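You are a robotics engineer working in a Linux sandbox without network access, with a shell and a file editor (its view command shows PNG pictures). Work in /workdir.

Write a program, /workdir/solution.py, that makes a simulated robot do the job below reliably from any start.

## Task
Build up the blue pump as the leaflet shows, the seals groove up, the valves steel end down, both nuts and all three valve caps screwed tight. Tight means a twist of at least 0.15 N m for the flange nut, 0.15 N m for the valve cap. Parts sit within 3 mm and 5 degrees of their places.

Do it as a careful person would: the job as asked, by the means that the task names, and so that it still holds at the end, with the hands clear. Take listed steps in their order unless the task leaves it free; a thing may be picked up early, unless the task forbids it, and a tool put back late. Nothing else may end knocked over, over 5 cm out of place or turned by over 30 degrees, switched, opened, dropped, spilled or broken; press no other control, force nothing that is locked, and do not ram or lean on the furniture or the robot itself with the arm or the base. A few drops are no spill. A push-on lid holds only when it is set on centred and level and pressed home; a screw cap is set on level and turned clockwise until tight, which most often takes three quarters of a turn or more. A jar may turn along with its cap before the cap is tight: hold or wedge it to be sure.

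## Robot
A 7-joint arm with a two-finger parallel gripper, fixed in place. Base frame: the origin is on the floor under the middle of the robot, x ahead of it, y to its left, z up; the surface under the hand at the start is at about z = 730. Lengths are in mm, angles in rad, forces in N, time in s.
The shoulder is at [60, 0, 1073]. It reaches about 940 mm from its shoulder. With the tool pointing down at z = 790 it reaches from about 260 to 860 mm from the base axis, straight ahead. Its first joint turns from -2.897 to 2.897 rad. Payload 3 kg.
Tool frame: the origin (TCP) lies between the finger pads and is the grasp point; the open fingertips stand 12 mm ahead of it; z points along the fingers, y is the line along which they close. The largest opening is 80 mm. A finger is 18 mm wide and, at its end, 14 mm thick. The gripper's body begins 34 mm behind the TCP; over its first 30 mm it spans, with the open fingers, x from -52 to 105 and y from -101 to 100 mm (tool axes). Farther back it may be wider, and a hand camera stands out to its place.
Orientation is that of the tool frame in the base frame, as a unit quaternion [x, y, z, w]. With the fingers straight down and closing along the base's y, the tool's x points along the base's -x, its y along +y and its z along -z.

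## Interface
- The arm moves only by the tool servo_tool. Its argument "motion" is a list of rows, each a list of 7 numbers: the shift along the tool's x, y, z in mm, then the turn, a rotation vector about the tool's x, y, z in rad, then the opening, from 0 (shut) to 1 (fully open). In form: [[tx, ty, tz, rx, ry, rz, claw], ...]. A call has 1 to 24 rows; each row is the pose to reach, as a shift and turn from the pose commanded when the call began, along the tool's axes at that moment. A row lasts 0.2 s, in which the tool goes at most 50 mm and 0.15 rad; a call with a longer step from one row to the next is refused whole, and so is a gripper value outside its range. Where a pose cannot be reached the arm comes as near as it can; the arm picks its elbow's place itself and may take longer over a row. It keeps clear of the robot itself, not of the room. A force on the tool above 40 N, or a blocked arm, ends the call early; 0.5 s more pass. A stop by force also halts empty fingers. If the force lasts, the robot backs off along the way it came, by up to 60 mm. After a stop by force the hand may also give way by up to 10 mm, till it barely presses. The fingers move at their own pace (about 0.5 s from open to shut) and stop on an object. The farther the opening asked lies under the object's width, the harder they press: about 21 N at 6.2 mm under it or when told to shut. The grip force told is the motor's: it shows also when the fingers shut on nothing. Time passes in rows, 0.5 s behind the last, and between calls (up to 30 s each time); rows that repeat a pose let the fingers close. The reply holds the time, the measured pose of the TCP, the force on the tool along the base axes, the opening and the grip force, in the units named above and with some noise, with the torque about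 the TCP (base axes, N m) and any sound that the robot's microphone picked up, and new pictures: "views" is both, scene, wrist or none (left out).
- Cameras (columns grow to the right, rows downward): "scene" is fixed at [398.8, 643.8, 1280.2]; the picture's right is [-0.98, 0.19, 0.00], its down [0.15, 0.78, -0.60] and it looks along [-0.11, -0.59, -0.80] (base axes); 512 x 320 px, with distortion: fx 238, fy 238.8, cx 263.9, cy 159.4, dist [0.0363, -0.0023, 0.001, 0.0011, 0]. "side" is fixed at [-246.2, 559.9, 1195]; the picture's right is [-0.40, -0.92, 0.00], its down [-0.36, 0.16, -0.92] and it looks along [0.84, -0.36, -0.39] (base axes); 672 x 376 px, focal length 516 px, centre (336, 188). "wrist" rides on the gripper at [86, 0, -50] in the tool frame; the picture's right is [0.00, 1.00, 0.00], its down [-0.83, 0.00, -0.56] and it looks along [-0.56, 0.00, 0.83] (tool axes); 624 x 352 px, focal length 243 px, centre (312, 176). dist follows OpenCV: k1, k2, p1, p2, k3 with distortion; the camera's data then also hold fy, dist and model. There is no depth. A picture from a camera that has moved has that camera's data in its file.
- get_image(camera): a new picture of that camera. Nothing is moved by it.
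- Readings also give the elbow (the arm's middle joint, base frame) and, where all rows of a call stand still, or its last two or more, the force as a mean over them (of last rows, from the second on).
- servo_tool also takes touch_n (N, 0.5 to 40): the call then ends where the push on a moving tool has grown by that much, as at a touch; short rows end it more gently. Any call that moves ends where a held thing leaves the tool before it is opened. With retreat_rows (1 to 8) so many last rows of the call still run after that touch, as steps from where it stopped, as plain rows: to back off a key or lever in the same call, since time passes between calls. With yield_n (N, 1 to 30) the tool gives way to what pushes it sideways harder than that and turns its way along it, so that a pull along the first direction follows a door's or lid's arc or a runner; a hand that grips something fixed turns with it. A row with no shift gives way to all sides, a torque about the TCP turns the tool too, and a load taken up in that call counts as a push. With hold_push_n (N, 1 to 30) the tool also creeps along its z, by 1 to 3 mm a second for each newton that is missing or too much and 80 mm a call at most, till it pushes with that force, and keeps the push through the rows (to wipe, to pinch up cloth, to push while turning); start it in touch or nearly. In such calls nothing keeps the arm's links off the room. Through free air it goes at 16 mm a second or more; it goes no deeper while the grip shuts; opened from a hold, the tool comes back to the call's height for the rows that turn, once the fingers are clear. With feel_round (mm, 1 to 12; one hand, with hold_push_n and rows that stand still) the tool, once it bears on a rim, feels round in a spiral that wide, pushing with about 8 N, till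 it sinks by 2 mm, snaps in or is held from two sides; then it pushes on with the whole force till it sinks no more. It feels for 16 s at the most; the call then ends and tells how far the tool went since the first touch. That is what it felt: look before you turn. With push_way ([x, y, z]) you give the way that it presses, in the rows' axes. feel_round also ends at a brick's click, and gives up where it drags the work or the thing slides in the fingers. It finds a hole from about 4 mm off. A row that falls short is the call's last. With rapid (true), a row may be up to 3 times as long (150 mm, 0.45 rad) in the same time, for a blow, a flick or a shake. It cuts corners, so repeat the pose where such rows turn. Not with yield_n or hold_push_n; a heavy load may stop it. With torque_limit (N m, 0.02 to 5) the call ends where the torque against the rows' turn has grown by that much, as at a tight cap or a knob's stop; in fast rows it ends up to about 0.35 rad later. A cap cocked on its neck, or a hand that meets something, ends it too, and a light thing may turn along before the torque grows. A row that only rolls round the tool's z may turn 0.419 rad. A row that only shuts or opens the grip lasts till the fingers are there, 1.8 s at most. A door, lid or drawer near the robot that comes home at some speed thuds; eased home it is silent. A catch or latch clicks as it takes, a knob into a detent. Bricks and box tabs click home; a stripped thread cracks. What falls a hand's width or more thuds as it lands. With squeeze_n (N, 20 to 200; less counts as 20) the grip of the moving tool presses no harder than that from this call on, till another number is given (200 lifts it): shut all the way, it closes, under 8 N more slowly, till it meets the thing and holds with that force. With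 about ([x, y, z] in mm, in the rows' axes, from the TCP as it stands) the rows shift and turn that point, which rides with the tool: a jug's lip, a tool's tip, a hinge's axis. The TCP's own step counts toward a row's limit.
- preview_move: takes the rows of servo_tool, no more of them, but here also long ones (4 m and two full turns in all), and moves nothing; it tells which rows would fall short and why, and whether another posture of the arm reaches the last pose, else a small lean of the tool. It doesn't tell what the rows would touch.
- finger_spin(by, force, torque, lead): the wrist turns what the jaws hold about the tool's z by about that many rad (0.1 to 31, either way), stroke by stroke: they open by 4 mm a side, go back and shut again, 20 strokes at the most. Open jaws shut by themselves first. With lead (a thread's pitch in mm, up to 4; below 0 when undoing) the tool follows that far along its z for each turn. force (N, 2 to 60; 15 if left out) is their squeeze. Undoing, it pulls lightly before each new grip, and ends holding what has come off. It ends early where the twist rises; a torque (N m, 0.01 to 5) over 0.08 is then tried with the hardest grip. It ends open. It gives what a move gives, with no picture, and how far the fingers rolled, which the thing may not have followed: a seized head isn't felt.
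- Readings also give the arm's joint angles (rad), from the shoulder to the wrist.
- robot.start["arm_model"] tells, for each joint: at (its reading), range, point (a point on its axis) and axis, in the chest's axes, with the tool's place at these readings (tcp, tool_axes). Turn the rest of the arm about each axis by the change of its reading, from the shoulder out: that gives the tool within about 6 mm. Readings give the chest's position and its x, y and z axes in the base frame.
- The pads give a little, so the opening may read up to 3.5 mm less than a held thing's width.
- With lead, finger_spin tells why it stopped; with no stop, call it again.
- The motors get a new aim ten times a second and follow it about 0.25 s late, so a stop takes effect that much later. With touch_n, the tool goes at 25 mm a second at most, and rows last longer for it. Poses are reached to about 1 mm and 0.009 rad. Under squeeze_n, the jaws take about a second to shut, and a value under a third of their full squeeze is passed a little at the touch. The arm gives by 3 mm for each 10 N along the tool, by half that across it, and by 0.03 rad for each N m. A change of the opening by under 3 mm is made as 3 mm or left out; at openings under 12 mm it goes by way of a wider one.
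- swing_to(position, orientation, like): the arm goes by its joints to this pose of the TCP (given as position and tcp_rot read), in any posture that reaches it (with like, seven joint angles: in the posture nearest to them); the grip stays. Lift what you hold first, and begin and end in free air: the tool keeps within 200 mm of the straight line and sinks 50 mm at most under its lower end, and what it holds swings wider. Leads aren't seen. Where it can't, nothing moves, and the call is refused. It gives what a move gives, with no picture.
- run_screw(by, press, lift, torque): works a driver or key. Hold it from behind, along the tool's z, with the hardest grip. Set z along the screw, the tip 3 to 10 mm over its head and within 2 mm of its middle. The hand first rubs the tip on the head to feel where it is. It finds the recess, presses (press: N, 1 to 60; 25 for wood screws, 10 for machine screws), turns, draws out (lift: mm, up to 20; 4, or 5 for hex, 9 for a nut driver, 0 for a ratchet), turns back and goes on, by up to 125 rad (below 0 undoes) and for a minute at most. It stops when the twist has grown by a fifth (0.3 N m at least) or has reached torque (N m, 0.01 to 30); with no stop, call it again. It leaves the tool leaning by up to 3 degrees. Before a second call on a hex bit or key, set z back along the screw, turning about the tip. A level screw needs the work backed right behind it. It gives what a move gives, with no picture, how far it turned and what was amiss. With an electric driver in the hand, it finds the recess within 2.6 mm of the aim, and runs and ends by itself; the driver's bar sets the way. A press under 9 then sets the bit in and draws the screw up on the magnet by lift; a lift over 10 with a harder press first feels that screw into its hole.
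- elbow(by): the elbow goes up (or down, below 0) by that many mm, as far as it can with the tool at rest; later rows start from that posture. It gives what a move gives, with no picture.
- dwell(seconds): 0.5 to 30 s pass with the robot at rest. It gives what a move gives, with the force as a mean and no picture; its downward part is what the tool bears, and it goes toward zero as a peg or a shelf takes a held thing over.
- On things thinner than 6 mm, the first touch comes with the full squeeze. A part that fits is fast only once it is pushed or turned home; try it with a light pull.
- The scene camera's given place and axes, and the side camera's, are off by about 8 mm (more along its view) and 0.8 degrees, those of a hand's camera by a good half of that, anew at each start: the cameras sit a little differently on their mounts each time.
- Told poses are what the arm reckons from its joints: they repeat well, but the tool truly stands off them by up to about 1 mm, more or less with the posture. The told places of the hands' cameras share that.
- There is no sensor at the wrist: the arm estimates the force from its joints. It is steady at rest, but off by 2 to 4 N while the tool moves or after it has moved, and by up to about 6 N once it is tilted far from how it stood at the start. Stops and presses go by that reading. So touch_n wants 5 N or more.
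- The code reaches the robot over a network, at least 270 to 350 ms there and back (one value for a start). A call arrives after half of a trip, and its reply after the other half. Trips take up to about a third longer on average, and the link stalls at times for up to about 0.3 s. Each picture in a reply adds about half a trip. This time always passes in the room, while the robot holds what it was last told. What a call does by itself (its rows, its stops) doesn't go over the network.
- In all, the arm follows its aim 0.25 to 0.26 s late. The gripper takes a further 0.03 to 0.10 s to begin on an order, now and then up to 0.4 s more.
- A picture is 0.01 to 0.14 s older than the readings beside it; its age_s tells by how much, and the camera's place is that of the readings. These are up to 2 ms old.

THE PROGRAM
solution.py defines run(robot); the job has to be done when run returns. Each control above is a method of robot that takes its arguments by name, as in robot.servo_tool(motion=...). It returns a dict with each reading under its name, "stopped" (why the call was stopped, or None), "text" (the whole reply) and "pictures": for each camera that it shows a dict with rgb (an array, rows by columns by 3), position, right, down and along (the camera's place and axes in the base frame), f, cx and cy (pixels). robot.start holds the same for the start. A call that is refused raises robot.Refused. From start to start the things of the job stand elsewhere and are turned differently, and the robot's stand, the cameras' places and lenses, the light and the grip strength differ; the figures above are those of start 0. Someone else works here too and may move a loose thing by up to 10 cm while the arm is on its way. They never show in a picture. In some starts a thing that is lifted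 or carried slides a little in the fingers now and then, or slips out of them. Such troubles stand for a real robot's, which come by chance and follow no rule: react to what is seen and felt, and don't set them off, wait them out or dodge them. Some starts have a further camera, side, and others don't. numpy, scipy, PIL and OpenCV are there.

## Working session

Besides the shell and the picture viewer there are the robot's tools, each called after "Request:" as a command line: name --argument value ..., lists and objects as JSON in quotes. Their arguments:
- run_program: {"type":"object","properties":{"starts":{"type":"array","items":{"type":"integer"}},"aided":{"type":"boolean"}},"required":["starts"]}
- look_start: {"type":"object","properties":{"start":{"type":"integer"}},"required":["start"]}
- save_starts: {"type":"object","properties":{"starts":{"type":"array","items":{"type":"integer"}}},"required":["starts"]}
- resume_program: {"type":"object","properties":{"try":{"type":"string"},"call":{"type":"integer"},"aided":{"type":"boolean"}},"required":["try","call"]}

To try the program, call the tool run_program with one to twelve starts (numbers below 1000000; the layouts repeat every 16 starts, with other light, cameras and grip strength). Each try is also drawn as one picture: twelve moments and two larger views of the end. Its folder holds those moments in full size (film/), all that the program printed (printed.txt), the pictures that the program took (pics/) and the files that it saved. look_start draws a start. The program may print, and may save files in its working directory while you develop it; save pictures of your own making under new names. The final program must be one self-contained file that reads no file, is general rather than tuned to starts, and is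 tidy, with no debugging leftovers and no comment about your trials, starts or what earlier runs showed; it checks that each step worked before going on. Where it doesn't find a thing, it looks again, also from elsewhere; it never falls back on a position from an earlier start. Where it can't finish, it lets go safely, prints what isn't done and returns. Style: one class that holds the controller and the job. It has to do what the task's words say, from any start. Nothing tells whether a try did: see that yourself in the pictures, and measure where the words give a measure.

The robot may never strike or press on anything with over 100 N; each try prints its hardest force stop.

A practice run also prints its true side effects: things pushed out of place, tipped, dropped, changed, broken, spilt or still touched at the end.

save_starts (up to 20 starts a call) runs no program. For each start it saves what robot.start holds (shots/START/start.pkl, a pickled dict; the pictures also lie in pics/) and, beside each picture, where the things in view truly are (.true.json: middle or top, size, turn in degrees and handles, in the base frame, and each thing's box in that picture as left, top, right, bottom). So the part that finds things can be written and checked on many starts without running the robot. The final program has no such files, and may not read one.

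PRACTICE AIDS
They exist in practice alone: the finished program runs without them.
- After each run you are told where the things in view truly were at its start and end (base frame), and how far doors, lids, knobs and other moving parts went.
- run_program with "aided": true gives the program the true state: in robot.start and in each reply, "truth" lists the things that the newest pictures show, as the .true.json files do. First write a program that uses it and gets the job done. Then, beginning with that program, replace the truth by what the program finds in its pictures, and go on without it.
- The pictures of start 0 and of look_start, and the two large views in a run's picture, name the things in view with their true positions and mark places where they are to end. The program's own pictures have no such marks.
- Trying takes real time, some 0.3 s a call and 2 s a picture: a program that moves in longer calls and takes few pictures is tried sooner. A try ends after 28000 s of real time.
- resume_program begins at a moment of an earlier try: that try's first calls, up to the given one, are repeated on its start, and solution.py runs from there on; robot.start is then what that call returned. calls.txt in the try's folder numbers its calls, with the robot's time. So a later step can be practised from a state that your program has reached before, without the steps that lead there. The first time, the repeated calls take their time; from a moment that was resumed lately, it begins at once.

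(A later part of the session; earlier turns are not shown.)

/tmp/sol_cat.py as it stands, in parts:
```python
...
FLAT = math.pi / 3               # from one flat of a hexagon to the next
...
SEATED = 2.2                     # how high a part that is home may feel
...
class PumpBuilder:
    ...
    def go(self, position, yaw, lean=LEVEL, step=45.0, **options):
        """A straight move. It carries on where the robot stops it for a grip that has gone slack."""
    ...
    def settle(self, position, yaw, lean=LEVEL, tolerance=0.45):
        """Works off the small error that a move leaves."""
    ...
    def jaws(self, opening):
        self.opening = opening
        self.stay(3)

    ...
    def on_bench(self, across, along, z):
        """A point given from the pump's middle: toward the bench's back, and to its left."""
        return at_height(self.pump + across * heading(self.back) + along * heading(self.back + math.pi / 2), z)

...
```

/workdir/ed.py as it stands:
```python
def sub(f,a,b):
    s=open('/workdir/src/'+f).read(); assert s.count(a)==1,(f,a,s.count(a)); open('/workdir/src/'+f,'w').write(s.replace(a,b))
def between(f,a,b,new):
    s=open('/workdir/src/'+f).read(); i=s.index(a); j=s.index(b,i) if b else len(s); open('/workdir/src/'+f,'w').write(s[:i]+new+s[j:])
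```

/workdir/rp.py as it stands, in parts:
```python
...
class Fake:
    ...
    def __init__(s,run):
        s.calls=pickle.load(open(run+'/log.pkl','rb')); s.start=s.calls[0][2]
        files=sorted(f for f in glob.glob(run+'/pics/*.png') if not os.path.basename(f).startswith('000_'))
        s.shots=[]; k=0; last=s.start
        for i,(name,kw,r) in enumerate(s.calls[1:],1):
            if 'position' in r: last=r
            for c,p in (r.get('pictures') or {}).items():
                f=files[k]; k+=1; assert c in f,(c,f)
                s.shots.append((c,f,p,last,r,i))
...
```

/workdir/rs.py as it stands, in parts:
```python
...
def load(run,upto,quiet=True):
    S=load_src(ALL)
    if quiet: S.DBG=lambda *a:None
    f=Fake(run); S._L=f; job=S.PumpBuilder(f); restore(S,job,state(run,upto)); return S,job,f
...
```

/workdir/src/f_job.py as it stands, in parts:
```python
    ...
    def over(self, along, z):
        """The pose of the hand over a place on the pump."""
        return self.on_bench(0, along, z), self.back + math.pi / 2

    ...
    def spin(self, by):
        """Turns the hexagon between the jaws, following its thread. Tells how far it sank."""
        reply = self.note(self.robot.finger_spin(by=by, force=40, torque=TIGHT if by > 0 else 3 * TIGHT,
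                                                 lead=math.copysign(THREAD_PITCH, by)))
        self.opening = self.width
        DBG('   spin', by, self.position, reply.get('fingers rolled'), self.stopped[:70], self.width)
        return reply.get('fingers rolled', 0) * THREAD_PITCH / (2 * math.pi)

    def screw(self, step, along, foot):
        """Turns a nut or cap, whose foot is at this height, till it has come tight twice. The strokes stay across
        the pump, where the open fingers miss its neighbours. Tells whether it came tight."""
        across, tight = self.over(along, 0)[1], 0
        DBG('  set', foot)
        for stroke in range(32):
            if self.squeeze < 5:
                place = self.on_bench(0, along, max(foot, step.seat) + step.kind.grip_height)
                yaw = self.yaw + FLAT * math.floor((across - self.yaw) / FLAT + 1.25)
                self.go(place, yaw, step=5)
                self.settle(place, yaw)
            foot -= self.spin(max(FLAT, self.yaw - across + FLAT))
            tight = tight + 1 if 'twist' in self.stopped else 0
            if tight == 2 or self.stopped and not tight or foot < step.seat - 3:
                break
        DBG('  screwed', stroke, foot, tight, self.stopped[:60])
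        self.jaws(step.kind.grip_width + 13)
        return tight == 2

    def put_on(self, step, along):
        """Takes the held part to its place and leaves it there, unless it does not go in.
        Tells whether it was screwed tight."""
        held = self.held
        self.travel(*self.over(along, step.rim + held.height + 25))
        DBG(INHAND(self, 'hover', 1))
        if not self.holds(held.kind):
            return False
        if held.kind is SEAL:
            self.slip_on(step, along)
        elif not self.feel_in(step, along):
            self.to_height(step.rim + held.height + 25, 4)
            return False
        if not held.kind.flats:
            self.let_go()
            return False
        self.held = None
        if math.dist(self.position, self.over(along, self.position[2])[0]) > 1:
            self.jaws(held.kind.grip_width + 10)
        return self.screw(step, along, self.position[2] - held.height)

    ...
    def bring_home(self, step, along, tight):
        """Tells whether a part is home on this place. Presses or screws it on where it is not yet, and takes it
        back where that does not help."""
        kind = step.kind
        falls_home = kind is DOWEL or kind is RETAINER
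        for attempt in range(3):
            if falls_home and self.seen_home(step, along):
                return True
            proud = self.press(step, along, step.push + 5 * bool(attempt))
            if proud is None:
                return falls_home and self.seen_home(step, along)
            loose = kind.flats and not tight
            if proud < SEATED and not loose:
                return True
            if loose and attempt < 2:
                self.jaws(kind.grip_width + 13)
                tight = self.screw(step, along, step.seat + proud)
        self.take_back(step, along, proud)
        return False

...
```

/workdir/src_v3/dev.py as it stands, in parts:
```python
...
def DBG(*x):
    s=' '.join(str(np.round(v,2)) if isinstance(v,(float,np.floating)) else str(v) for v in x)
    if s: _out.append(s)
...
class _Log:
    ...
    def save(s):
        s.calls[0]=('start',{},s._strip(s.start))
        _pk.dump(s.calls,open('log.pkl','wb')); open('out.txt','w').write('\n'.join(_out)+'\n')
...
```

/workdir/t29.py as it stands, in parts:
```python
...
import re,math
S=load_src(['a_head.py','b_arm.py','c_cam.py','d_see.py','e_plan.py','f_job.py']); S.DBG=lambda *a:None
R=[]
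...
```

Request:
run_program --starts '[9,29,31,32,33,34,35,36]' --aided true

```text
start 9: the program ran to its end; ended at 2087 s after 1026 calls; force stops 0; side effects: none; picture: runs/047_start9/film.png
truly, at the start (base frame, mm): alloy pump head middle [304.0, 409.0, 755.0], turned -175.0 degrees; hollow dowel middle [84.0, 612.0, 736.0], turned -134.0 degrees; hollow dowel middle [80.0, 512.0, 736.0], turned -94.0 degrees; seal retainer middle [161.0, 442.0, 735.0], turned 177.0 degrees; cup seal middle [128.0, 366.0, 734.0], turned 111.0 degrees; cage valve middle [521.0, 496.0, 742.0], turned 13.0 degrees; seal retainer middle [282.0, 477.0, 735.0], turned -177.0 degrees; cup seal middle [120.0, 543.0, 734.0], turned -1.0 degrees; cage valve middle [507.0, 441.0, 742.0], turned 64.0 degrees; seal retainer middle [358.0, 655.0, 735.0], turned -93.0 degrees; cup seal middle [224.0, 685.0, 734.0], turned -109.0 degrees; cage valve middle [415.0, 643.0, 742.0], turned -107.0 degrees; flange nut middle [464.0, 629.0, 737.0], turned 132.0 degrees; flange nut middle [304.0, 657.0, 737.0], turned 124.0 degrees; valve cap middle [582.0, 451.0, 739.0], turned -62.0 degrees; valve cap middle [426.0, 472.0, 739.0], turned 18.0 degrees
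truly, at the end (base frame, mm): alloy pump head middle [320.0, 545.0, 818.0], turned -180.0 degrees; hollow dowel middle [228.0, 545.0, 800.0], turned 39.0 degrees; hollow dowel middle [412.0, 545.0, 800.0], turned -98.0 degrees; seal retainer middle [370.0, 545.0, 799.0], turned 177.0 degrees; cup seal middle [370.0, 545.0, 808.0], turned 158.0 degrees; cage valve middle [320.0, 545.0, 839.0], turned 94.0 degrees; seal retainer middle [270.0, 545.0, 799.0], turned -83.0 degrees; cup seal middle [320.0, 545.0, 808.0], turned 38.0 degrees; cage valve middle [370.0, 545.0, 839.0], turned 153.0 degrees; seal retainer middle [320.0, 545.0, 799.0], turned -149.0 degrees; cup seal middle [270.0, 545.0, 808.0], turned -52.0 degrees; cage valve middle [269.0, 545.0, 839.0], turned -153.0 degrees; flange nut middle [412.0, 545.0, 850.0], turned -80.0 degrees; flange nut middle [228.0, 545.0, 850.0], turned 43.0 degrees; valve cap middle [320.0, 545.0, 848.0], turned 120.0 degrees; valve cap middle [270.0, 545.0, 848.0], turned 60.0 degrees

start 29: the program ran to its end; ended at 1589 s after 950 calls; force stops 0; side effects: none; picture: runs/047_start29/film.png
truly, at the start (base frame, mm): alloy pump head middle [326.0, 271.0, 755.0], turned -42.0 degrees; hollow dowel middle [544.0, 312.0, 736.0], turned 15.0 degrees; hollow dowel middle [318.0, 363.0, 736.0], turned -180.0 degrees; seal retainer middle [157.0, 407.0, 735.0], turned -63.0 degrees; cup seal middle [54.0, 439.0, 734.0], turned -47.0 degrees; cage valve middle [502.0, 150.0, 742.0], turned -15.0 degrees; seal retainer middle [319.0, 675.0, 735.0], turned 178.0 degrees; cup seal middle [288.0, 623.0, 734.0], turned 138.0 degrees; cage valve middle [490.0, 223.0, 742.0], turned -20.0 degrees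; seal retainer middle [258.0, 471.0, 735.0], turned 151.0 degrees; cup seal middle [412.0, 578.0, 734.0], turned 106.0 degrees; cage valve middle [551.0, 233.0, 742.0], turned -4.0 degrees; flange nut middle [538.0, 99.0, 737.0], turned 40.0 degrees; flange nut middle [598.0, 369.0, 737.0], turned -28.0 degrees; valve cap middle [347.0, 149.0, 739.0], turned -122.0 degrees; valve cap middle [587.0, 199.0, 739.0], turned 43.0 degrees
truly, at the end (base frame, mm): alloy pump head middle [400.0, 371.0, 818.0], turned -45.0 degrees; hollow dowel middle [334.0, 436.0, 800.0], turned 105.0 degrees; seal retainer middle [435.0, 336.0, 799.0], turned -51.0 degrees; cup seal middle [399.0, 371.0, 808.0], turned -56.0 degrees; cage valve middle [502.0, 150.0, 742.0], turned -15.0 degrees; seal retainer middle [399.0, 371.0, 799.0], turned -102.0 degrees; cup seal middle [435.0, 336.0, 808.0], turned 159.0 degrees; cage valve middle [490.0, 223.0, 742.0], turned -20.0 degrees; seal retainer middle [364.0, 407.0, 799.0], turned -67.0 degrees; cup seal middle [364.0, 407.0, 808.0], turned 173.0 degrees; cage valve middle [551.0, 233.0, 742.0], turned -4.0 degrees; flange nut middle [465.0, 306.0, 850.0], turned 178.0 degrees; flange nut middle [668.0, 335.0, 737.0], turned -133.0 degrees; valve cap middle [347.0, 149.0, 739.0], turned -122.0 degrees; valve cap middle [587.0, 199.0, 739.0], turned 43.0 degrees; valve cap middle [416.0, 477.0, 739.0], turned -91.0 degrees
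Stopped, since no nut could be picked up. Not fitted: 1 x nut, 3 x valve, 3 x cap.

start 31: the program ran to its end; ended at 2491 s after 1219 calls; force stops 0; side effects: none; picture: runs/047_start31/film.png
truly, at the start (base frame, mm): alloy pump head middle [421.0, 313.0, 755.0], turned 130.0 degrees; hollow dowel middle [514.0, 299.0, 736.0], turned -142.0 degrees; hollow dowel middle [529.0, 511.0, 736.0], turned 84.0 degrees; seal retainer middle [393.0, 664.0, 735.0], turned 101.0 degrees; cup seal middle [326.0, 445.0, 734.0], turned 34.0 degrees; cage valve middle [580.0, 170.0, 742.0], turned -64.0 degrees; seal retainer middle [581.0, 460.0, 735.0], turned -118.0 degrees; cup seal middle [308.0, 334.0, 734.0], turned -60.0 degrees; cage valve middle [605.0, 202.0, 742.0], turned -13.0 degrees; seal retainer middle [423.0, 517.0, 735.0], turned -89.0 degrees; cup seal middle [271.0, 482.0, 734.0], turned -174.0 degrees; cage valve middle [554.0, 224.0, 742.0], turned 36.0 degrees; flange nut middle [472.0, 564.0, 737.0], turned 138.0 degrees; flange nut middle [727.0, 223.0, 737.0], turned 66.0 degrees; valve cap middle [419.0, 205.0, 739.0], turned -23.0 degrees; valve cap middle [507.0, 189.0, 739.0], turned -76.0 degrees
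truly, at the end (base frame, mm): alloy pump head middle [541.0, 372.0, 818.0], turned 135.0 degrees; hollow dowel middle [606.0, 306.0, 800.0], turned -171.0 degrees; seal retainer middle [541.0, 372.0, 799.0], turned 112.0 degrees; cup seal middle [541.0, 371.0, 808.0], turned 68.0 degrees; cage valve middle [580.0, 170.0, 742.0], turned -64.0 degrees; seal retainer middle [506.0, 407.0, 799.0], turned -42.0 degrees; cup seal middle [506.0, 407.0, 808.0], turned 23.0 degrees; cage valve middle [605.0, 202.0, 742.0], turned -13.0 degrees; seal retainer middle [576.0, 336.0, 799.0], turned -39.0 degrees; cup seal middle [576.0, 336.0, 808.0], turned -152.0 degrees; cage valve middle [554.0, 224.0, 742.0], turned 36.0 degrees; flange nut middle [455.0, 286.0, 737.0], turned 105.0 degrees; flange nut middle [606.0, 306.0, 850.0], turned 177.0 degrees; valve cap middle [419.0, 205.0, 739.0], turned -23.0 degrees; valve cap middle [507.0, 189.0, 739.0], turned -76.0 degrees; valve cap middle [688.0, 323.0, 739.0], turned -12.0 degrees
Stopped, since a nut could not be fitted. Not fitted: 2 x nut, 3 x valve, 3 x cap.

start 32: the program ran to its end; ended at 2306 s after 1151 calls; force stops 0; side effects: none; picture: runs/047_start32/film.png
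truly, at the start (base frame, mm): alloy pump head middle [457.0, 164.0, 755.0], turned -46.0 degrees; hollow dowel middle [700.0, 425.0, 736.0], turned 68.0 degrees; hollow dowel middle [496.0, 572.0, 736.0], turned 25.0 degrees; seal retainer middle [376.0, 527.0, 735.0], turned 139.0 degrees; cup seal middle [410.0, 332.0, 734.0], turned 84.0 degrees; cage valve middle [583.0, 69.0, 742.0], turned 85.0 degrees; seal retainer middle [649.0, 455.0, 735.0], turned -154.0 degrees; cup seal middle [449.0, 431.0, 734.0], turned -127.0 degrees; cage valve middle [576.0, 180.0, 742.0], turned -40.0 degrees; seal retainer middle [467.0, 278.0, 735.0], turned -30.0 degrees; cup seal middle [534.0, 522.0, 734.0], turned -101.0 degrees; cage valve middle [717.0, 342.0, 742.0], turned 15.0 degrees; flange nut middle [750.0, 303.0, 737.0], turned 44.0 degrees; flange nut middle [771.0, 248.0, 737.0], turned -51.0 degrees; valve cap middle [613.0, 14.0, 739.0], turned 90.0 degrees; valve cap middle [689.0, 112.0, 739.0], turned -22.0 degrees
truly, at the end (base frame, mm): alloy pump head middle [576.0, 336.0, 818.0], turned -45.0 degrees; hollow dowel middle [511.0, 401.0, 800.0], turned 127.0 degrees; hollow dowel middle [641.0, 271.0, 800.0], turned 80.0 degrees; seal retainer middle [576.0, 336.0, 799.0], turned 154.0 degrees; cup seal middle [612.0, 301.0, 808.0], turned 167.0 degrees; cage valve middle [583.0, 69.0, 742.0], turned 85.0 degrees; seal retainer middle [541.0, 372.0, 799.0], turned -99.0 degrees; cup seal middle [541.0, 371.0, 808.0], turned -107.0 degrees; cage valve middle [576.0, 180.0, 742.0], turned -40.0 degrees; seal retainer middle [612.0, 301.0, 799.0], turned 40.0 degrees; cup seal middle [576.0, 336.0, 808.0], turned -19.0 degrees; cage valve middle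 [717.0, 342.0, 742.0], turned 15.0 degrees; flange nut middle [490.0, 250.0, 737.0], turned -56.0 degrees; flange nut middle [641.0, 271.0, 850.0], turned -61.0 degrees; valve cap middle [613.0, 14.0, 739.0], turned 90.0 degrees; valve cap middle [689.0, 112.0, 739.0], turned -22.0 degrees
Stopped, since a nut could not be fitted. Not fitted: 2 x nut, 3 x valve, 3 x cap.

start 33: the program ran to its end; ended at 2424 s after 1145 calls; force stops 0; side effects: none; picture: runs/047_start33/film.png
truly, at the start (base frame, mm): alloy pump head middle [484.0, -130.0, 755.0], turned 79.0 degrees; hollow dowel middle [572.0, 179.0, 736.0], turned 87.0 degrees; hollow dowel middle [471.0, 7.0, 736.0], turned -151.0 degrees; seal retainer middle [492.0, 94.0, 735.0], turned -165.0 degrees; cup seal middle [397.0, -13.0, 734.0], turned -1.0 degrees; cage valve middle [637.0, -318.0, 742.0], turned -132.0 degrees; seal retainer middle [400.0, 221.0, 735.0], turned -44.0 degrees; cup seal middle [713.0, 252.0, 734.0], turned 155.0 degrees; cage valve middle [662.0, -228.0, 742.0], turned -175.0 degrees; seal retainer middle [685.0, 79.0, 735.0], turned 40.0 degrees; cup seal middle [618.0, 194.0, 734.0], turned 13.0 degrees; cage valve middle [706.0, -166.0, 742.0], turned -68.0 degrees; flange nut middle [775.0, -242.0, 737.0], turned -50.0 degrees; flange nut middle [705.0, -10.0, 737.0], turned -148.0 degrees; valve cap middle [489.0, -274.0, 739.0], turned 167.0 degrees; valve cap middle [609.0, -255.0, 739.0], turned -133.0 degrees
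truly, at the end (base frame, mm): alloy pump head middle [595.0, -69.0, 818.0], turned 90.0 degrees; hollow dowel middle [595.0, -161.0, 800.0], turned 137.0 degrees; hollow dowel middle [595.0, 23.0, 800.0], turned -29.0 degrees; seal retainer middle [595.0, -19.0, 799.0], turned -163.0 degrees; cup seal middle [595.0, -70.0, 808.0], turned 82.0 degrees; cage valve middle [594.0, -120.0, 839.0], turned -77.0 degrees; seal retainer middle [595.0, -119.0, 799.0], turned -34.0 degrees; cup seal middle [595.0, -20.0, 808.0], turned 82.0 degrees; seal retainer middle [595.0, -69.0, 799.0], turned 55.0 degrees; cup seal middle [595.0, -119.0, 808.0], turned 35.0 degrees; flange nut middle [595.0, -162.0, 850.0], turned 11.0 degrees; flange nut middle [595.0, 22.0, 850.0], turned 13.0 degrees; valve cap middle [595.0, -119.0, 848.0], turned -89.0 degrees; valve cap middle [595.0, -69.0, 848.0], turned -150.0 degrees; valve cap middle [595.0, -19.0, 848.0], turned 91.0 degrees; leaflet middle [884.0, 10.0, 863.0], turned -94.0 degrees

start 34: the program ran to its end; ended at 2028 s after 1133 calls; force stops 0; side effects: none; picture: runs/047_start34/film.png
truly, at the start (base frame, mm): alloy pump head middle [336.0, -422.0, 755.0], turned 62.0 degrees; hollow dowel middle [620.0, -505.0, 736.0], turned 34.0 degrees; hollow dowel middle [441.0, -273.0, 736.0], turned -43.0 degrees; seal retainer middle [444.0, -600.0, 735.0], turned -122.0 degrees; cup seal middle [475.0, -147.0, 734.0], turned 62.0 degrees; cage valve middle [239.0, -390.0, 742.0], turned -163.0 degrees; seal retainer middle [723.0, -527.0, 735.0], turned -122.0 degrees; cup seal middle [559.0, -478.0, 734.0], turned 42.0 degrees; cage valve middle [233.0, -630.0, 742.0], turned -140.0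 degrees; seal retainer middle [496.0, -523.0, 735.0], turned 70.0 degrees; cup seal middle [582.0, -411.0, 734.0], turned -46.0 degrees; cage valve middle [327.0, -689.0, 742.0], turned -80.0 degrees; flange nut middle [517.0, -592.0, 737.0], turned -62.0 degrees; flange nut middle [142.0, -692.0, 737.0], turned 78.0 degrees; valve cap middle [305.0, -328.0, 739.0], turned 5.0 degrees; valve cap middle [235.0, -717.0, 739.0], turned 170.0 degrees
truly, at the end (base frame, mm): alloy pump head middle [407.0, -506.0, 818.0], turned 45.0 degrees; hollow dowel middle [472.0, -441.0, 800.0], turned 124.0 degrees; hollow dowel middle [342.0, -571.0, 800.0], turned -7.0 degrees; cup seal middle [371.0, -541.0, 808.0], turned 82.0 degrees; cage valve middle [239.0, -390.0, 742.0], turned -163.0 degrees; seal retainer middle [407.0, -506.0, 799.0], turned 68.0 degrees; cup seal middle [442.0, -470.0, 808.0], turned 135.0 degrees; cage valve middle [233.0, -630.0, 742.0], turned -140.0 degrees; seal retainer middle [442.0, -470.0, 799.0], turned 51.0 degrees; cup seal middle [407.0, -506.0, 808.0], turned -52.0 degrees; cage valve middle [327.0, -689.0, 742.0], turned -80.0 degrees; flange nut middle [342.0, -571.0, 850.0], turned -10.0 degrees; flange nut middle [320.0, -419.0, 737.0], turned -85.0 degrees; valve cap middle [305.0, -328.0, 739.0], turned 5.0 degrees; valve cap middle [235.0, -717.0, 739.0], turned 170.0 degrees; valve cap middle [402.0, -650.0, 739.0], turned -42.0 degrees
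Stopped, since a nut could not be fitted. Not fitted: 2 x nut, 3 x valve, 3 x cap.

start 35: the program ran to its end; ended at 1951 s after 874 calls; force stops 0; side effects: none; picture: runs/047_start35/film.png
truly, at the start (base frame, mm): alloy pump head middle [390.0, 189.0, 755.0], turned 149.0 degrees; hollow dowel middle [621.0, 352.0, 736.0], turned -18.0 degrees; hollow dowel middle [565.0, 392.0, 736.0], turned -132.0 degrees; seal retainer middle [292.0, 361.0, 735.0], turned 112.0 degrees; cup seal middle [218.0, 385.0, 734.0], turned -40.0 degrees; cage valve middle [579.0, 123.0, 742.0], turned -60.0 degrees; seal retainer middle [534.0, 460.0, 735.0], turned 120.0 degrees; cup seal middle [388.0, 434.0, 734.0], turned 52.0 degrees; cage valve middle [560.0, 166.0, 742.0], turned -34.0 degrees; seal retainer middle [421.0, 498.0, 735.0], turned -174.0 degrees; cup seal middle [432.0, 617.0, 734.0], turned 57.0 degrees; cage valve middle [671.0, 277.0, 742.0], turned -24.0 degrees; flange nut middle [762.0, 246.0, 737.0], turned 129.0 degrees; flange nut middle [606.0, 435.0, 737.0], turned -133.0 degrees; valve cap middle [479.0, 65.0, 739.0], turned -70.0 degrees; valve cap middle [499.0, 217.0, 739.0], turned -134.0 degrees
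truly, at the end (base frame, mm): alloy pump head middle [506.0, 335.0, 818.0], turned 135.0 degrees; hollow dowel middle [571.0, 271.0, 800.0], turned -83.0 degrees; hollow dowel middle [441.0, 401.0, 800.0], turned -132.0 degrees; seal retainer middle [541.0, 300.0, 799.0], turned 132.0 degrees; cup seal middle [541.0, 300.0, 808.0], turned -15.0 degrees; cage valve middle [506.0, 336.0, 839.0], turned 15.0 degrees; seal retainer middle [470.0, 371.0, 799.0], turned 45.0 degrees; cup seal middle [470.0, 371.0, 808.0], turned 76.0 degrees; cage valve middle [541.0, 300.0, 839.0], turned 21.0 degrees; seal retainer middle [506.0, 336.0, 799.0], turned -104.0 degrees; cup seal middle [506.0, 336.0, 808.0], turned 106.0 degrees; flange nut middle [571.0, 271.0, 850.0], turned 176.0 degrees; flange nut middle [441.0, 401.0, 850.0], turned -1.0 degrees; valve cap middle [541.0, 300.0, 848.0], turned 16.0 degrees; valve cap middle [506.0, 335.0, 848.0], turned -44.0 degrees; valve cap middle [471.0, 371.0, 848.0], turned 76.0 degrees

start 36: the program ran to its end; ended at 2298 s after 1084 calls; force stops 0; side effects: none; picture: runs/047_start36/film.png
truly, at the start (base frame, mm): alloy pump head middle [396.0, 318.0, 755.0], turned 122.0 degrees; hollow dowel middle [252.0, 416.0, 736.0], turned 127.0 degrees; hollow dowel middle [330.0, 658.0, 736.0], turned 168.0 degrees; seal retainer middle [179.0, 390.0, 735.0], turned -42.0 degrees; cup seal middle [326.0, 243.0, 734.0], turned 125.0 degrees; cage valve middle [487.0, 69.0, 742.0], turned -158.0 degrees; seal retainer middle [480.0, 544.0, 735.0], turned 160.0 degrees; cup seal middle [512.0, 480.0, 734.0], turned -98.0 degrees; cage valve middle [442.0, 143.0, 742.0], turned -130.0 degrees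; seal retainer middle [333.0, 521.0, 735.0], turned 14.0 degrees; cup seal middle [388.0, 601.0, 734.0], turned -88.0 degrees; cage valve middle [633.0, 290.0, 742.0], turned -38.0 degrees; flange nut middle [769.0, 303.0, 737.0], turned -59.0 degrees; flange nut middle [705.0, 285.0, 737.0], turned 131.0 degrees; valve cap middle [386.0, 194.0, 739.0], turned -123.0 degrees; valve cap middle [558.0, 53.0, 739.0], turned 10.0 degrees
truly, at the end (base frame, mm): alloy pump head middle [471.0, 371.0, 818.0], turned 135.0 degrees; hollow dowel middle [535.0, 306.0, 800.0], turned 146.0 degrees; hollow dowel middle [405.0, 436.0, 800.0], turned -107.0 degrees; seal retainer middle [471.0, 371.0, 799.0], turned -27.0 degrees; cup seal middle [470.0, 371.0, 808.0], turned -161.0 degrees; cage valve middle [487.0, 69.0, 742.0], turned -158.0 degrees; seal retainer middle [435.0, 406.0, 799.0], turned -96.0 degrees; cup seal middle [435.0, 406.0, 808.0], turned 156.0 degrees; cage valve middle [442.0, 143.0, 742.0], turned -130.0 degrees; seal retainer middle [506.0, 336.0, 799.0], turned 55.0 degrees; cup seal middle [506.0, 336.0, 808.0], turned -52.0 degrees; cage valve middle [633.0, 290.0, 742.0], turned -38.0 degrees; flange nut middle [535.0, 306.0, 850.0], turned 56.0 degrees; flange nut middle [706.0, 325.0, 740.0], turned -48.0 degrees; valve cap middle [372.0, 180.0, 739.0], turned -124.0 degrees; valve cap middle [558.0, 53.0, 739.0], turned 10.0 degrees
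Stopped, since no nut could be picked up. Not fitted: 2 x nut, 3 x valve, 3 x cap.
```

```bash
cd /workdir; for s in 31 34 36 29; do echo == $s; sed -n '/FITTED head/,$p' runs/047_start$s/out.txt | grep -v -e '^   travel' -e '^head' -e '^   lower' -e '^spots' -e '^things' -e 'down' -e '^  shut' -e 'inhand shut' | sed 's/stopped in row/r/; s/ est .*//; s/  */ /g' | awk '/^ spin/{n++; if(n%6!=1 && $0!~/twist|force|nothing/) next} {print}' | cut -c1-130 | head -26; done
```

```text
== 31
FITTED head 0.0 site [540.72 372.3 ] true [541.0, 371.0, 818.0] yaw 135.0 tilt 0 z [794.0, 843.0] t 686.8
pick 445 nut [726.47 223.93] yaw 0.15 [0. 0. 0.] 12
 refind nut [ 0.62 -0.32] str 0.78 share 0.89 true [727.0, 223.0, 737.0] yaw 66.0 tilt 0 z [730.0, 744.0]
 inhand hover #465 w 16.5 f 23.9 tool [0.25 1.16 9.5 ] tilt 0 yaw -165.0 refit [ 0.24 -0.11] -0.13 0.66
 set 852.0
 spin 1.05 [606. 306.8 869. ] 1.05 26.4
 spin 2.09 [606.1 307.3 866.3] 2.09 26.4
 spin 2.09 [606.2 306.8 863.1] 2.09 26.4
 spin 2.09 [606. 306.8 859.8] 1.1 the twist at the wrist rose to the torque asked for 26.7
 spin 1.95 [605.7 306.5 860. ] 0.04 the twist at the wrist rose to the torque asked for 27.7
 spin 2.1 [606. 306.5 859.2] 0.21 the twist at the wrist rose to the torque asked for 29.7
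 spin 1.78 [606.2 307.1 860.4] 1.78 27.4
 spin 1.92 [606.1 306.5 860. ] 0.04 the twist at the wrist rose to the torque asked for 27.7
 spin 2.1 [606.3 306.7 859.7] 0.19 the twist at the wrist rose to the torque asked for 29.7
 screwed 29 839.73 0 
 press 0.7
 set 843.7
 spin 2.09 [605.6 306. 860.9] 2.09 29.0
 spin 1.9 [605.9 306.7 860.2] 0.04 the twist at the wrist rose to the torque asked for 27.7
 spin 1.96 [606. 306.7 859.3] 0.19 the twist at the wrist rose to the torque asked for 28.7
 spin 2.02 [605.7 306.5 860.1] 0.19 the twist at the wrist rose to the torque asked for 29.0
 screwed 10 839.93 0 
 press 0.8
 set 843.8
 spin 2.1 [606.4 306.1 860.7] 1.38 the twist at the wrist rose to the torque asked for 29.7
 spin 1.73 [606. 306.8 861. ] 1.73 27.4
== 34
FITTED head 0.0 site [ 406.53 -505.81] true [407.0, -506.0, 819.0] yaw 45.0 tilt 0 z [794.0, 843.0] t 633.6
pick 408 nut [ 517.23 -591.43] yaw 5.23 [0. 0.1 0. ] 6
 refind nut [-0.12 -0.68] str 0.81 share 0.94 true [517.0, -592.0, 737.0] yaw -62.0 tilt 0 z [730.0, 744.0]
aside 418 [ 320.14 -419.67 730. ] -0.43 12
 inhand aside #426 w 16.6 f 23.0 tool [-0.87 0.04 9.96] tilt 0 yaw -26.0
pick 432 nut [ 320.6 -420.1] yaw 5.84 [0. 0. 0.] 12
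 refind nut [-0.31 -0.61] str 0.77 share 0.83 true [320.0, -420.0, 737.0] yaw -25.0 tilt 0 z [730.0, 744.0]
 inhand hover #447 w 16.6 f 22.6 tool [ 0.51 -0.05 9.3 ] tilt 0 yaw 45.0 refit [-0.01 -0.68] -0.19 0.65
 set 851.3
 spin 1.05 [ 342.8 -570.6 867.2] 1.05 26.6
 spin 2.09 [ 341. -570.3 864.9] 2.09 26.6
 spin 2.08 [ 341.3 -570.3 862.2] 2.09 26.6
 spin 2.09 [ 341.9 -570.1 859.6] 1.45 the twist at the wrist rose to the torque asked for 26.6
 screwed 23 839.67 0 
 press 0.2
 set 843.2
 spin 2.1 [ 341.4 -570.4 860.2] 2.09 28.5
 spin 2.1 [ 341. -570.1 860.2] 2.11 28.2
 screwed 6 839.69 0 
 press -0.1
 set 842.9
 spin 2.1 [ 341.5 -569.4 859.9] 2.11 26.9
 screwed 5 839.89 0 
 press 0.0
 !! 630 [341.4, -570.3, 878.0] 0.0 r 6: the held thing left the tool; the commanded pose is 
FAILED nut -92.0 632
== 36
FITTED head 0.0 site [469.7 371.57] true [471.0, 371.0, 818.0] yaw 135.0 tilt 0 z [794.0, 843.0] t 872.7
pick 578 nut [703.56 285.76] yaw 1.38 [0. 0. 0.] 12
 refind nut [0.66 0.24] str 0.85 share 0.95 true [705.0, 285.0, 737.0] yaw 131.0 tilt 0 z [730.0, 744.0]
 !! 591 [704.3, 286.4, 863.4] 0.0 r 4: the held thing left the tool; the commanded pose is 
 !! tilted 595 ('flange nut', 706.0, 325.0, 740.0, 108)
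 inhand hover #595 w 0.0 f 16.1 tool [ 109.27 -135.67 157.55] tilt 108 yaw -48.0 refit [ 0.56 -0.03] -0.01 0.77
 press None
FAILED nut -92.0 601
pick 628 nut [767.86 303.3 ] yaw 6.2 [0. 0. 0.] 11.5
 refind nut [0.97 0.23] str 0.83 share 0.97 true [769.0, 303.0, 737.0] yaw -59.0 tilt 0 z [730.0, 744.0]
 inhand hover #642 w 16.5 f 22.8 tool [0.09 0.45 9.8 ] tilt 0 yaw 74.0 refit [0.43 0.01] 0.02 0.74
 set 851.7
 spin 1.06 [535.5 306.6 869. ] 1.05 26.7
 spin 2.09 [535.4 306.9 866.2] 2.09 26.7
 spin 2.1 [535.3 306.8 862.6] 2.09 26.7
 spin 2.1 [535.3 306.4 860. ] 1.1 the twist at the wrist rose to the torque asked for 26.7
 spin 2.07 [535.5 306. 859.9] 1.24 the twist at the wrist rose to the torque asked for 29.6
 spin 1.87 [535.1 305.9 860.1] 1.87 27.0
 spin 2.05 [535.5 305.7 860.2] 1.24 the twist at the wrist rose to the torque asked for 29.6
 screwed 25 839.82 1 the twist at the wrist rose to the torque asked for
 press 0.2
 set 843.2
 spin 2.09 [535.6 305.6 860.8] 1.22 the twist at the wrist rose to the torque asked for 29.6
 spin 1.97 [535.2 306.4 859.9] 1.22 the twist at the wrist rose to the torque asked for 28.7
 spin 1.76 [535.2 306.3 859.6] 1.76 27.5
 spin 2.06 [535.2 306.1 859.4] 1.24 the twist at the wrist rose to the torque asked for 29.6
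== 29
FITTED head 0.0 site [400.62 370.47] true [400.0, 371.0, 819.0] yaw -45.0 tilt 0 z [794.0, 843.0] t 647.7
pick 431 nut [598.79 368.39] yaw 1.49 [0. 0. 0.] 11.5
 refind nut [-0.45 -0.47] str 0.86 share 0.86 true [598.0, 369.0, 737.0] yaw -28.0 tilt 0 z [730.0, 744.0]
 !! 442 [598.0, 367.5, 865.1] 0.0 r 4: the held thing left the tool; the commanded pose is 
 !! tilted 446 ('flange nut', 666.0, 335.0, 737.0, 180)
 inhand hover #446 w 0.0 f 23.7 tool [ 120.85 -162.79 161.69] tilt 180 yaw -133.0 refit [0.6 0.09] 0.11 0.88
 press None
FAILED nut -92.0 453
pick 480 nut [670.31 333.39] yaw 1.39 [0. 0. 0.] 12
 refind nut [-3.79 -1.11] str 0.47 share 0.45 true [666.0, 335.0, 737.0] yaw -133.0 tilt 180 z [730.0, 744.0]
 MISSED 23.0 32.6
 !! tilted 495 ('flange nut', 667.0, 335.0, 737.0, 180)
pick 519 nut [667.62 335.59] yaw 2.27 [0. 0. 0.] 11.5
 refind nut [ 0.6 -3.19] str 0.55 share 0.55 true [667.0, 335.0, 737.0] yaw -133.0 tilt 180 z [730.0, 744.0]
 MISSED 22.7 31.5
pick 556 nut [538.48 97.63] yaw 5.92 [0. 0. 0.] 8.5
 refind nut [-0.58 0.36] str 0.85 share 0.92 true [538.0, 99.0, 737.0] yaw 40.0 tilt 0 z [730.0, 744.0]
 inhand hover #576 w 16.2 f 33.5 tool [-0.06 -0.65 12.8 ] tilt 0 yaw -165.0 refit [-0.3 0.16] 0.35 0.67
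 RIM (0, 0) 857.1
 RIM (1.3, 0) 857.8
 RIM (-1.3, 0) 854.3
 RIM (2.6, 0) 856.0
 RIM (-2.6, 0) 858.1
 set 852.6
 spin 2.1 [464.8 304.6 869.4] 2.09 26.5
 spin 2.1 [465.5 305.6 866.5] 2.09 26.5
```

```bash
cd /workdir; python3 st.py 047 | grep -v -e 'cap moved' -e 'cap hover' -e 'cap aside' | cut -c1-140 | grep -v 'nut !! [0-9]* .*87[0-9].*row [3-9]' | head -40; cat > slips.py <<'E'
import pickle,sys,glob,numpy as np
np.set_printoptions(precision=1,suppress=True,linewidth=200)
for f in sorted(sum([glob.glob(f'runs/{p}*/log.pkl') for p in sys.argv[1:]],[])):
    C=pickle.load(open(f,'rb')); n=0; lifts=[]
    for i,(name,kw,r) in enumerate(C):
        if name=='servo_tool' and 'position' in r:
            p=[c[2] for c in C[max(0,i-5):i] if 'position' in c[2]]
            if not p: continue
            p=p[-1]
            if p['gripper_width']>10 and p['grasp_force']>0.5 and p['position'][2]<800 and kw['motion'][-1][2]<-60:
                n+=1
                if r['gripper_width']<5: lifts.append(f"lift#{n} call {i} t {r['time_s']} w {p['gripper_width']} from {p['position'][2]} to {r['position'][2]} rows {len(kw['motion'])} {(r.get('stopped') or '')[:16]}")
    if lifts: print(f.split('/')[1],n,lifts)
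E
python3 slips.py 02 047
```

```text
047_start29 retainer hover 198 w 31.1 slide [-1.8  -1.51 -0.4 ] tilt 0 0
047_start29 head aside 385 w 47.5 slide [2.36 0.39 1.5 ] tilt 0 0
047_start29 nut !! 442 [598.0, 367.5, 865.1] 0.0 stopped in row 4: the held thing left the tool;
047_start29 nut hover 446 w 0.0 slide [ 122.04 -163.47  151.3 ] tilt 0 180
047_start29 nut hover 576 w 16.2 slide [-0.8  -1.62  2.5 ] tilt 0 0
047_start31 nut !! 700 [605.3, 306.6, 880.7] 0.0 stopped in row 6: the held thing left the tool;
047_start31 nut aside 711 w 0.0 slide [ -80.84 -128.35  -77.54] tilt 0 0
047_start31 nut aside 921 w 16.5 slide [-0.39  0.38  2.4 ] tilt 0 1
047_start31 nut moved [ 59.7 -52. ] 0.09 0.0
047_start32 nut aside 643 w 0.0 slide [-159.4  -214.14   35.3 ] tilt 0 0
047_start33 seal hover 253 w 26.2 slide [1.39 1.77 0.  ] tilt 2 0
047_start33 head !! 328 [483.3, -128.7, 876.2] 0.0 stopped in row 4: the held thing left the tool
047_start33 head aside 332 w 0.0 slide [ 65.44 -23.39  44.23] tilt 0 85
047_start33 head tipping 407 w 49.2 slide [-0.4  -0.39  1.6 ] tilt 86 45
047_start33 nut hover 497 w 16.1 slide [0.74 0.91 2.9 ] tilt 0 0
047_start33 nut aside 569 w 16.1 slide [ 0.24 -0.01  3.4 ] tilt 0 4
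047_start33 valve hover 856 w 14.8 slide [1.7  1.91 0.79] tilt 0 0
047_start34 nut aside 636 w 0.0 slide [ -83.32 -128.04  -78.87] tilt 0 0
047_start34 nut aside 775 w 16.6 slide [-0.63 -0.06 -2.2 ] tilt 0 1
047_start36 dowel moved [-86.87  -1.64] 0.08 0.0
047_start36 retainer hover 162 w 31.0 slide [-0.03 -0.26  2.3 ] tilt 0 1
047_start36 retainer !! 186 [478.4, 543.5, 892.1] 0.0 stopped in row 5: the held thing left the tool;
047_start36 retainer !! sound 186 heard: thud
047_start36 retainer hover 190 w 0.0 slide [50.22 -0.23 53.1 ] tilt 0 0
047_start36 head !! 412 [394.3, 318.3, 904.8] 0.0 stopped in row 5: the held thing left the tool;
047_start36 head aside 417 w 0.0 slide [69.29 13.94 31.11] tilt 1 84
047_start36 head tipping 461 w 49.0 slide [ 0.15 -1.75  2.22] tilt 85 47
047_start36 head tipping 507 w 49.0 slide [-1.05 -1.38  2.1 ] tilt 86 47
047_start36 nut !! 591 [704.3, 286.4, 863.4] 0.0 stopped in row 4: the held thing left the tool;
047_start36 nut hover 595 w 0.0 slide [ 108.17 -135.47  147.15] tilt 0 108
047_start36 nut aside 840 w 0.0 slide [ -81.65 -129.3   -78.92] tilt 0 0
047_start9 dowel !! 71 [261.6, 575.2, 905.8] 0.0 stopped in row 5: the held thing left the tool; 
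047_start9 dowel !! sound 71 heard: thud
047_start9 dowel hover 74 w 0.0 slide [-233.28  -18.69  152.5 ] tilt 0 0
047_start9 seal hover 353 w 26.3 slide [-0.53 -2.35  0.29] tilt 1 1
047_start9 nut hover 502 w 16.2 slide [-2.29 -2.1   0.41] tilt 0 0
047_start9 valve hover 713 w 14.6 slide [ 0.07 -2.33  0.21] tilt 0 0
047_start9 valve hover 743 w 14.6 slide [-1.27 -2.04  0.69] tilt 1 1
dowel 17 mean [-13.7   -1.11  16.76] sd [54.9   4.03 35.81] max|x| 233.3  refind min str/share [0.61 0.69] err mean/max 1.05 2.08
retainer 25 mean [ 1.96 -0.02 11.17] sd [ 9.75  0.4  10.34] max|x| 49.53  refind min str/share [0.72 0.53] err mean/max 1.05 2.27
025_start9 17 ['lift#17 call 477 t 687.9 w 47.3 from 785.9 to 882.1 rows 5 stopped in row 4']
026_start29 23 ['lift#2 call 95 t 142.7 w 47.2 from 786.1 to 889.6 rows 5 stopped in row 4']
026_start31 14 ['lift#14 call 466 t 703.0 w 47.5 from 786.2 to 882.0 rows 5 stopped in row 4']
047_start29 14 ['lift#13 call 442 t 665.4 w 16.5 from 762.1 to 865.1 rows 5 stopped in row 4']
047_start33 22 ['lift#9 call 328 t 507.6 w 46.6 from 786.1 to 876.2 rows 5 stopped in row 4']
047_start36 15 ['lift#4 call 186 t 271.8 w 31.0 from 758.7 to 892.1 rows 5 stopped in row 5', 'lift#10 call 412 t 606.8 w 46.4 from 792.0 to 904.8 rows 5 stopped in row 5', 'lift#14 call 591 t 893.0 w 16.5 from 762.7 to 863.4 rows 5 stopped in row 4']
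```

```bash
cd /workdir; python3 - <<'E'
import pickle,numpy as np
C=pickle.load(open('runs/047_start34/log.pkl','rb'))
S=[(i,kw,r) for i,(n,kw,r) in enumerate(C) if n=='finger_spin']
for i,kw,r in S[17:22]: print(i,round(kw['by'],2),r['time_s'],r['fingers rolled'],r['gripper_width'],r['moment'],(r.get('stopped') or '')[:60])
print(S[18][2]['text'][:900]); print('----'); print(S[20][2]['text'][:300])
E
for s in 9 33 35; do echo == $s; grep -e screwed -e '^  set' -e twist -e '!!' runs/047_start$s/out.txt | grep -v -e tilted -e ' 2[56]\.[0-9] stopped' | sed 's/the twist at the wrist rose to the torque asked for/TW/; s/  */ /g; s/\[[^]]*\]//' | tr '\n' ';' | cut -c1-1100; echo; done
```

```text
523 2.09 946.2 2.094 26.6 [-0.02, -0.07, 0.07] 
526 2.09 965.5 1.449 26.6 [0.02, -0.13, -0.09] the twist at the wrist rose to the torque asked for
530 2.22 979.1 2.217 27.5 [-0.06, -0.36, -0.05] 
537 2.09 995.8 2.094 28.5 [-0.01, -0.23, 0.02] 
542 2.1 1010.7 2.094 28.5 [-0.08, -0.08, -0.03] 
time_s: 965.5
position: [341.9, -570.1, 859.6]
tcp_rot: [0.065, 0.998, 0.0, 0.0]
wrist_force: [0.1, -1.4, 0.1]
mean force: [0.04, -1.32, 0.11]
moment: [0.02, -0.13, -0.09]
gripper_width: 26.6
grasp_force: 0.0
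joint angles: [-0.922, 0.552, -0.202, 1.88, 0.159, 0.726, -1.084]
elbow: [189.1, -197.1, 1300.0]
chest position: [0.0, 0.0, 1073.2]
chest axes: [[1.0, 0.0, 0.0], [0.0, 1.0, 0.0], [0.0, 0.0, 1.0]]
fingers rolled: 1.449
strokes: 3
stopped: the twist at the wrist rose to the torque asked for
----
time_s: 995.8
position: [340.4, -570.6, 859.4]
tcp_rot: [0.127, 0.992, 0.001, -0.002]
wrist_force: [0.1, -0.8, 0.3]
mean force: [0.01, -0.53, 0.39]
moment: [-0.01, -0.23, 0.02]
gripper_width: 28.5
grasp_force: 0.1
joint angles: [-0.902, 0.555, -0.225, 1.878, 0.173, 0.731, -0.969]
elbow: [190.9, -196
== 9
 !! 71  0.0 stopped in row 5: the held thing left the tool; the commanded pose is ; !! sound 71 heard: thud; !! 417  24.9 stopped in row 2: the held thing left the tool; the commanded pose is ; set 852.6; spin 2.09  1.12 TW 26.3; spin 1.8  0.04 TW 26.3; screwed 19 843.58 2 TW; set 852.2; spin 2.08  0.21 TW 26.3; spin 1.86  0.04 TW 26.3; screwed 19 843.14 2 TW; set 841.4; spin 2.09  0.72 TW 37.2; spin 1.76  0.02 TW 41.4; screwed 10 836.98 2 TW; set 843.0; spin 2.09  1.06 TW 36.4; spin 2.08  0.02 TW 36.4; screwed 10 838.49 2 TW; set 843.2; spin 2.1  1.08 TW 36.4; spin 2.07  0.0 TW 37.5; screwed 10 838.7 2 TW;

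== 33
 !! 328  0.0 stopped in row 4: the held thing left the tool; the commanded pose is ; set 852.6; spin 2.1  1.12 TW 26.4; spin 1.82  0.04 TW 26.4; screwed 19 843.58 2 TW; set 851.9; spin 2.08  1.1 TW 26.4; spin 1.79  0.02 TW 26.4; screwed 19 842.88 2 TW; set 843.0; spin 2.09  1.05 TW 36.5; spin 2.08  0.02 TW 37.4; screwed 10 838.5 2 TW; set 843.3; spin 2.09  1.1 TW 36.5; spin 2.07  0.0 TW 37.4; screwed 10 838.79 2 TW; set 843.1; spin 2.1  1.05 TW 36.5; spin 2.09  0.02 TW 37.4; screwed 10 838.6 2 TW;

== 35
 set 852.2; spin 2.1  1.1 TW 26.3; spin 1.8  0.04 TW 26.3; screwed 19 843.18 2 TW; set 852.2; spin 2.1  1.1 TW 26.3; spin 1.8  0.02 TW 26.3; screwed 19 843.18 2 TW; set 843.0; spin 2.1  1.06 TW 36.4; spin 2.09  0.02 TW 36.4; screwed 10 838.49 2 TW; set 842.7; spin 2.1  0.73 TW 37.5; spin 1.76  0.02 TW 41.2; screwed 10 838.27 2 TW; set 843.2; spin 2.1  1.05 TW 37.5; spin 2.09  0.02 TW 37.5; screwed 10 838.7 2 TW;
```

```bash
cd /workdir; python3 - <<'E'
from ed import *
between('f_job.py',"    def screw(self, step, along, foot):","    def put_on(",'''    def screw(self, step, along, foot):
        """Turns a nut or cap, whose foot is at this height, in strokes that stay across the pump, where the open
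        fingers miss its neighbours. Tells whether it would turn no further or was turned past its thread's end."""
        across, tight = self.over(along, 0)[1], False
        DBG('  set', foot)
        for _ in range(32):
            if self.squeeze < 5:
                place = self.on_bench(0, along, max(foot, step.seat) + step.kind.grip_height)
                yaw = self.yaw + FLAT * math.floor((across - self.yaw) / FLAT + 1.25)
                self.go(place, yaw, step=5)
                self.settle(place, yaw)
            foot -= self.spin(max(FLAT, self.yaw - across + FLAT))
            tight = 'twist' in self.stopped or foot < step.seat - 3
            if tight or self.stopped:
                break
        DBG('  screwed', _, foot, tight, self.stopped[:60])
        self.jaws(step.kind.grip_width + 13)
        return tight

''')
sub('f_job.py','''            loose = kind.flats and not tight
            if proud < SEATED and not loose:
                return True
            if loose and attempt < 2:
''','''            if proud < SEATED and (tight or not kind.flats):
                return True
            if kind.flats and attempt < 2:
''')
E
cat > zoom.py <<'E'
"""zoom.py run x,y,z call_from call_to n [half_mm] -> v/a.png : crops of the wrist pictures that see this place best"""
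from rp import *
import math
def crops(run,p,a,b,n,half=26,size=200):
    f=Fake('runs/'+run); C=[]
    for c,file,pic,last,r,i in f.shots:
        if c!='wrist' or not a<=i<=b: continue
        d=np.array(p)-pic['position']; z=d@pic['along']
        if z<20: continue
        u=pic['cx']+pic['f']*(d@pic['right'])/z; v=pic['cy']+pic['f']*(d@pic['down'])/z
        if 20<u<604 and 20<v<332: C.append((np.linalg.norm(d),u,v,half*pic['f']/z,file,i))
    out=[]
    for d,u,v,h,file,i in sorted(C)[:n]:
        im=Image.open(file).convert('RGB').transform((size,size),Image.EXTENT,(u-h,v-h,u+h,v+h),Image.BICUBIC)
        im=(255*(np.array(im)/255.)**0.7).astype(np.uint8); cv2.putText(im,f'{i} {d:.0f}',(2,12),0,.4,(255,255,0),1); out.append(im)
    return out+[np.zeros((size,size,3),np.uint8)]*(n-len(out))
def sheet(rows): Image.fromarray(np.vstack([np.hstack(r) for r in rows])).save('v/a.png')
E
python3 - <<'E'
from zoom import *
sheet([crops('047_start29',(666,335,737),446,520,6),crops('047_start36',(706,325,740),595,640,6),crops('047_start35',(479,65,739),0,900,6),crops('047_start35',(579,123,742),0,900,6),crops('047_start35',(388,434,734),0,300,6)])
E
```

```text
(no output)
```

View /workdir/v/a.png

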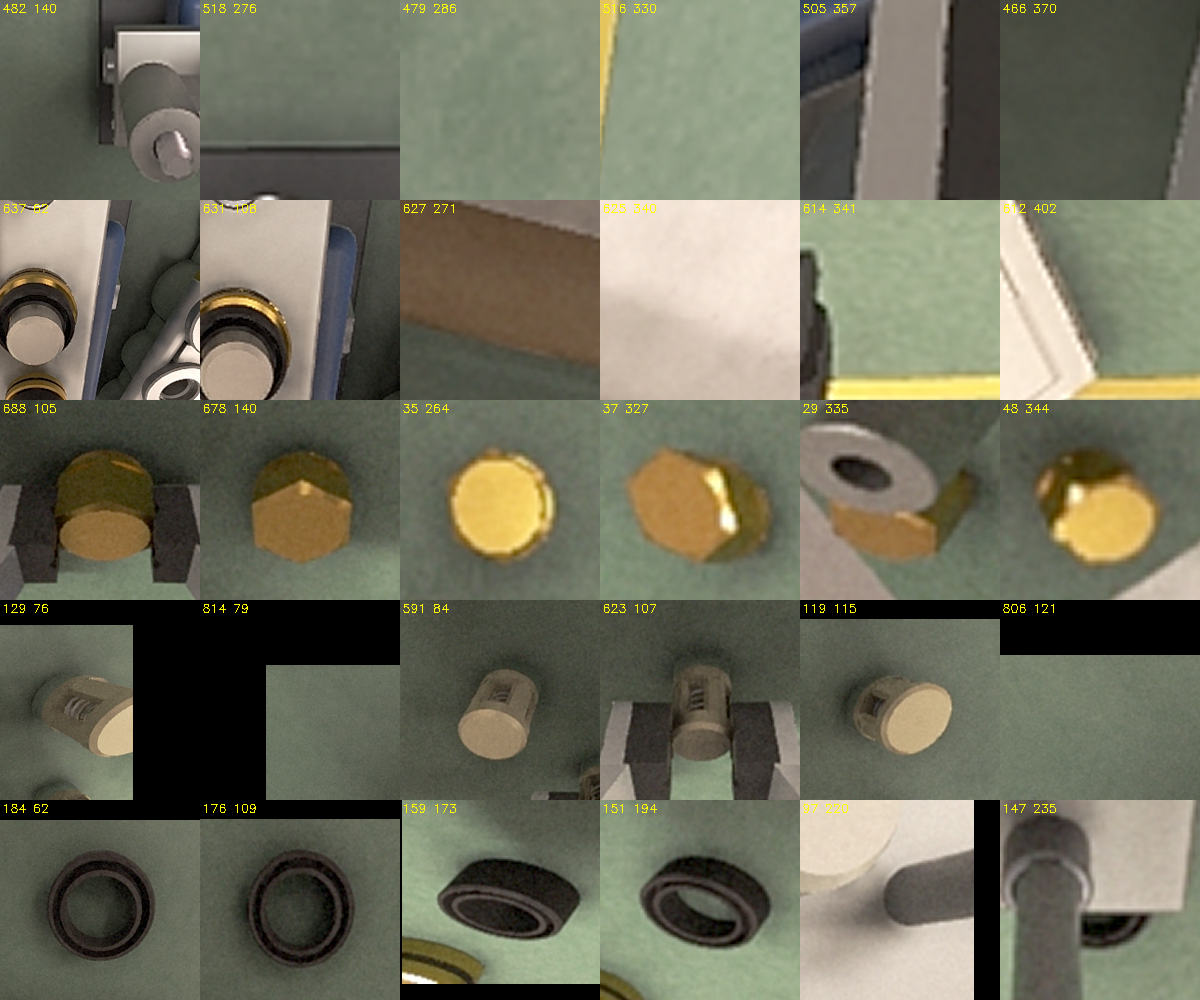

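```bash
cd /workdir; sed -i "s/files=sorted(f for f in glob.glob(run+'\/pics\/\*.png') if not os.path.basename(f).startswith('000_'))/files=sorted((f for f in glob.glob(run+'\/pics\/*.png') if not os.path.basename(f).startswith('000_')),key=lambda f:int(os.path.basename(f).split('_')[0]))/" rp.py; python3 - <<'E'
from zoom import *
sheet([crops('047_start29',(666,335,737),446,520,6),crops('047_start36',(706,325,740),595,640,6)])
C=pickle.load(open('runs/047_start36/log.pkl','rb'))
T=C[595][2]['truth']; T=T['things'] if isinstance(T,dict) else T
print([t for t in T if 'nut' in t['name']][:2]); print([t for t in T if 'cap' in t['name']][:1],[t for t in T if 'valve' in t['name']][:1])
E
```

```text
[{'name': 'flange nut', 'centre': [769.0, 303.0, 737.0], 'size': [24.0, 24.0, 14.0], 'yaw': -59.0, 'tilt': 0, 'foot_top_z': [730.0, 744.0]}, {'name': 'flange nut', 'centre': [706.0, 325.0, 740.0], 'size': [24.0, 24.0, 14.0], 'yaw': -48.0, 'tilt': 108, 'foot_top_z': [722.0, 758.0]}]
[{'name': 'valve cap', 'centre': [372.0, 180.0, 739.0], 'size': [28.0, 24.0, 19.0], 'yaw': -124.0, 'tilt': 0, 'foot_top_z': [730.0, 749.0]}] [{'name': 'cage valve', 'centre': [487.0, 69.0, 742.0], 'size': [16.0, 16.0, 24.0], 'yaw': -158.0, 'tilt': 0, 'foot_top_z': [730.0, 754.0]}]
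```

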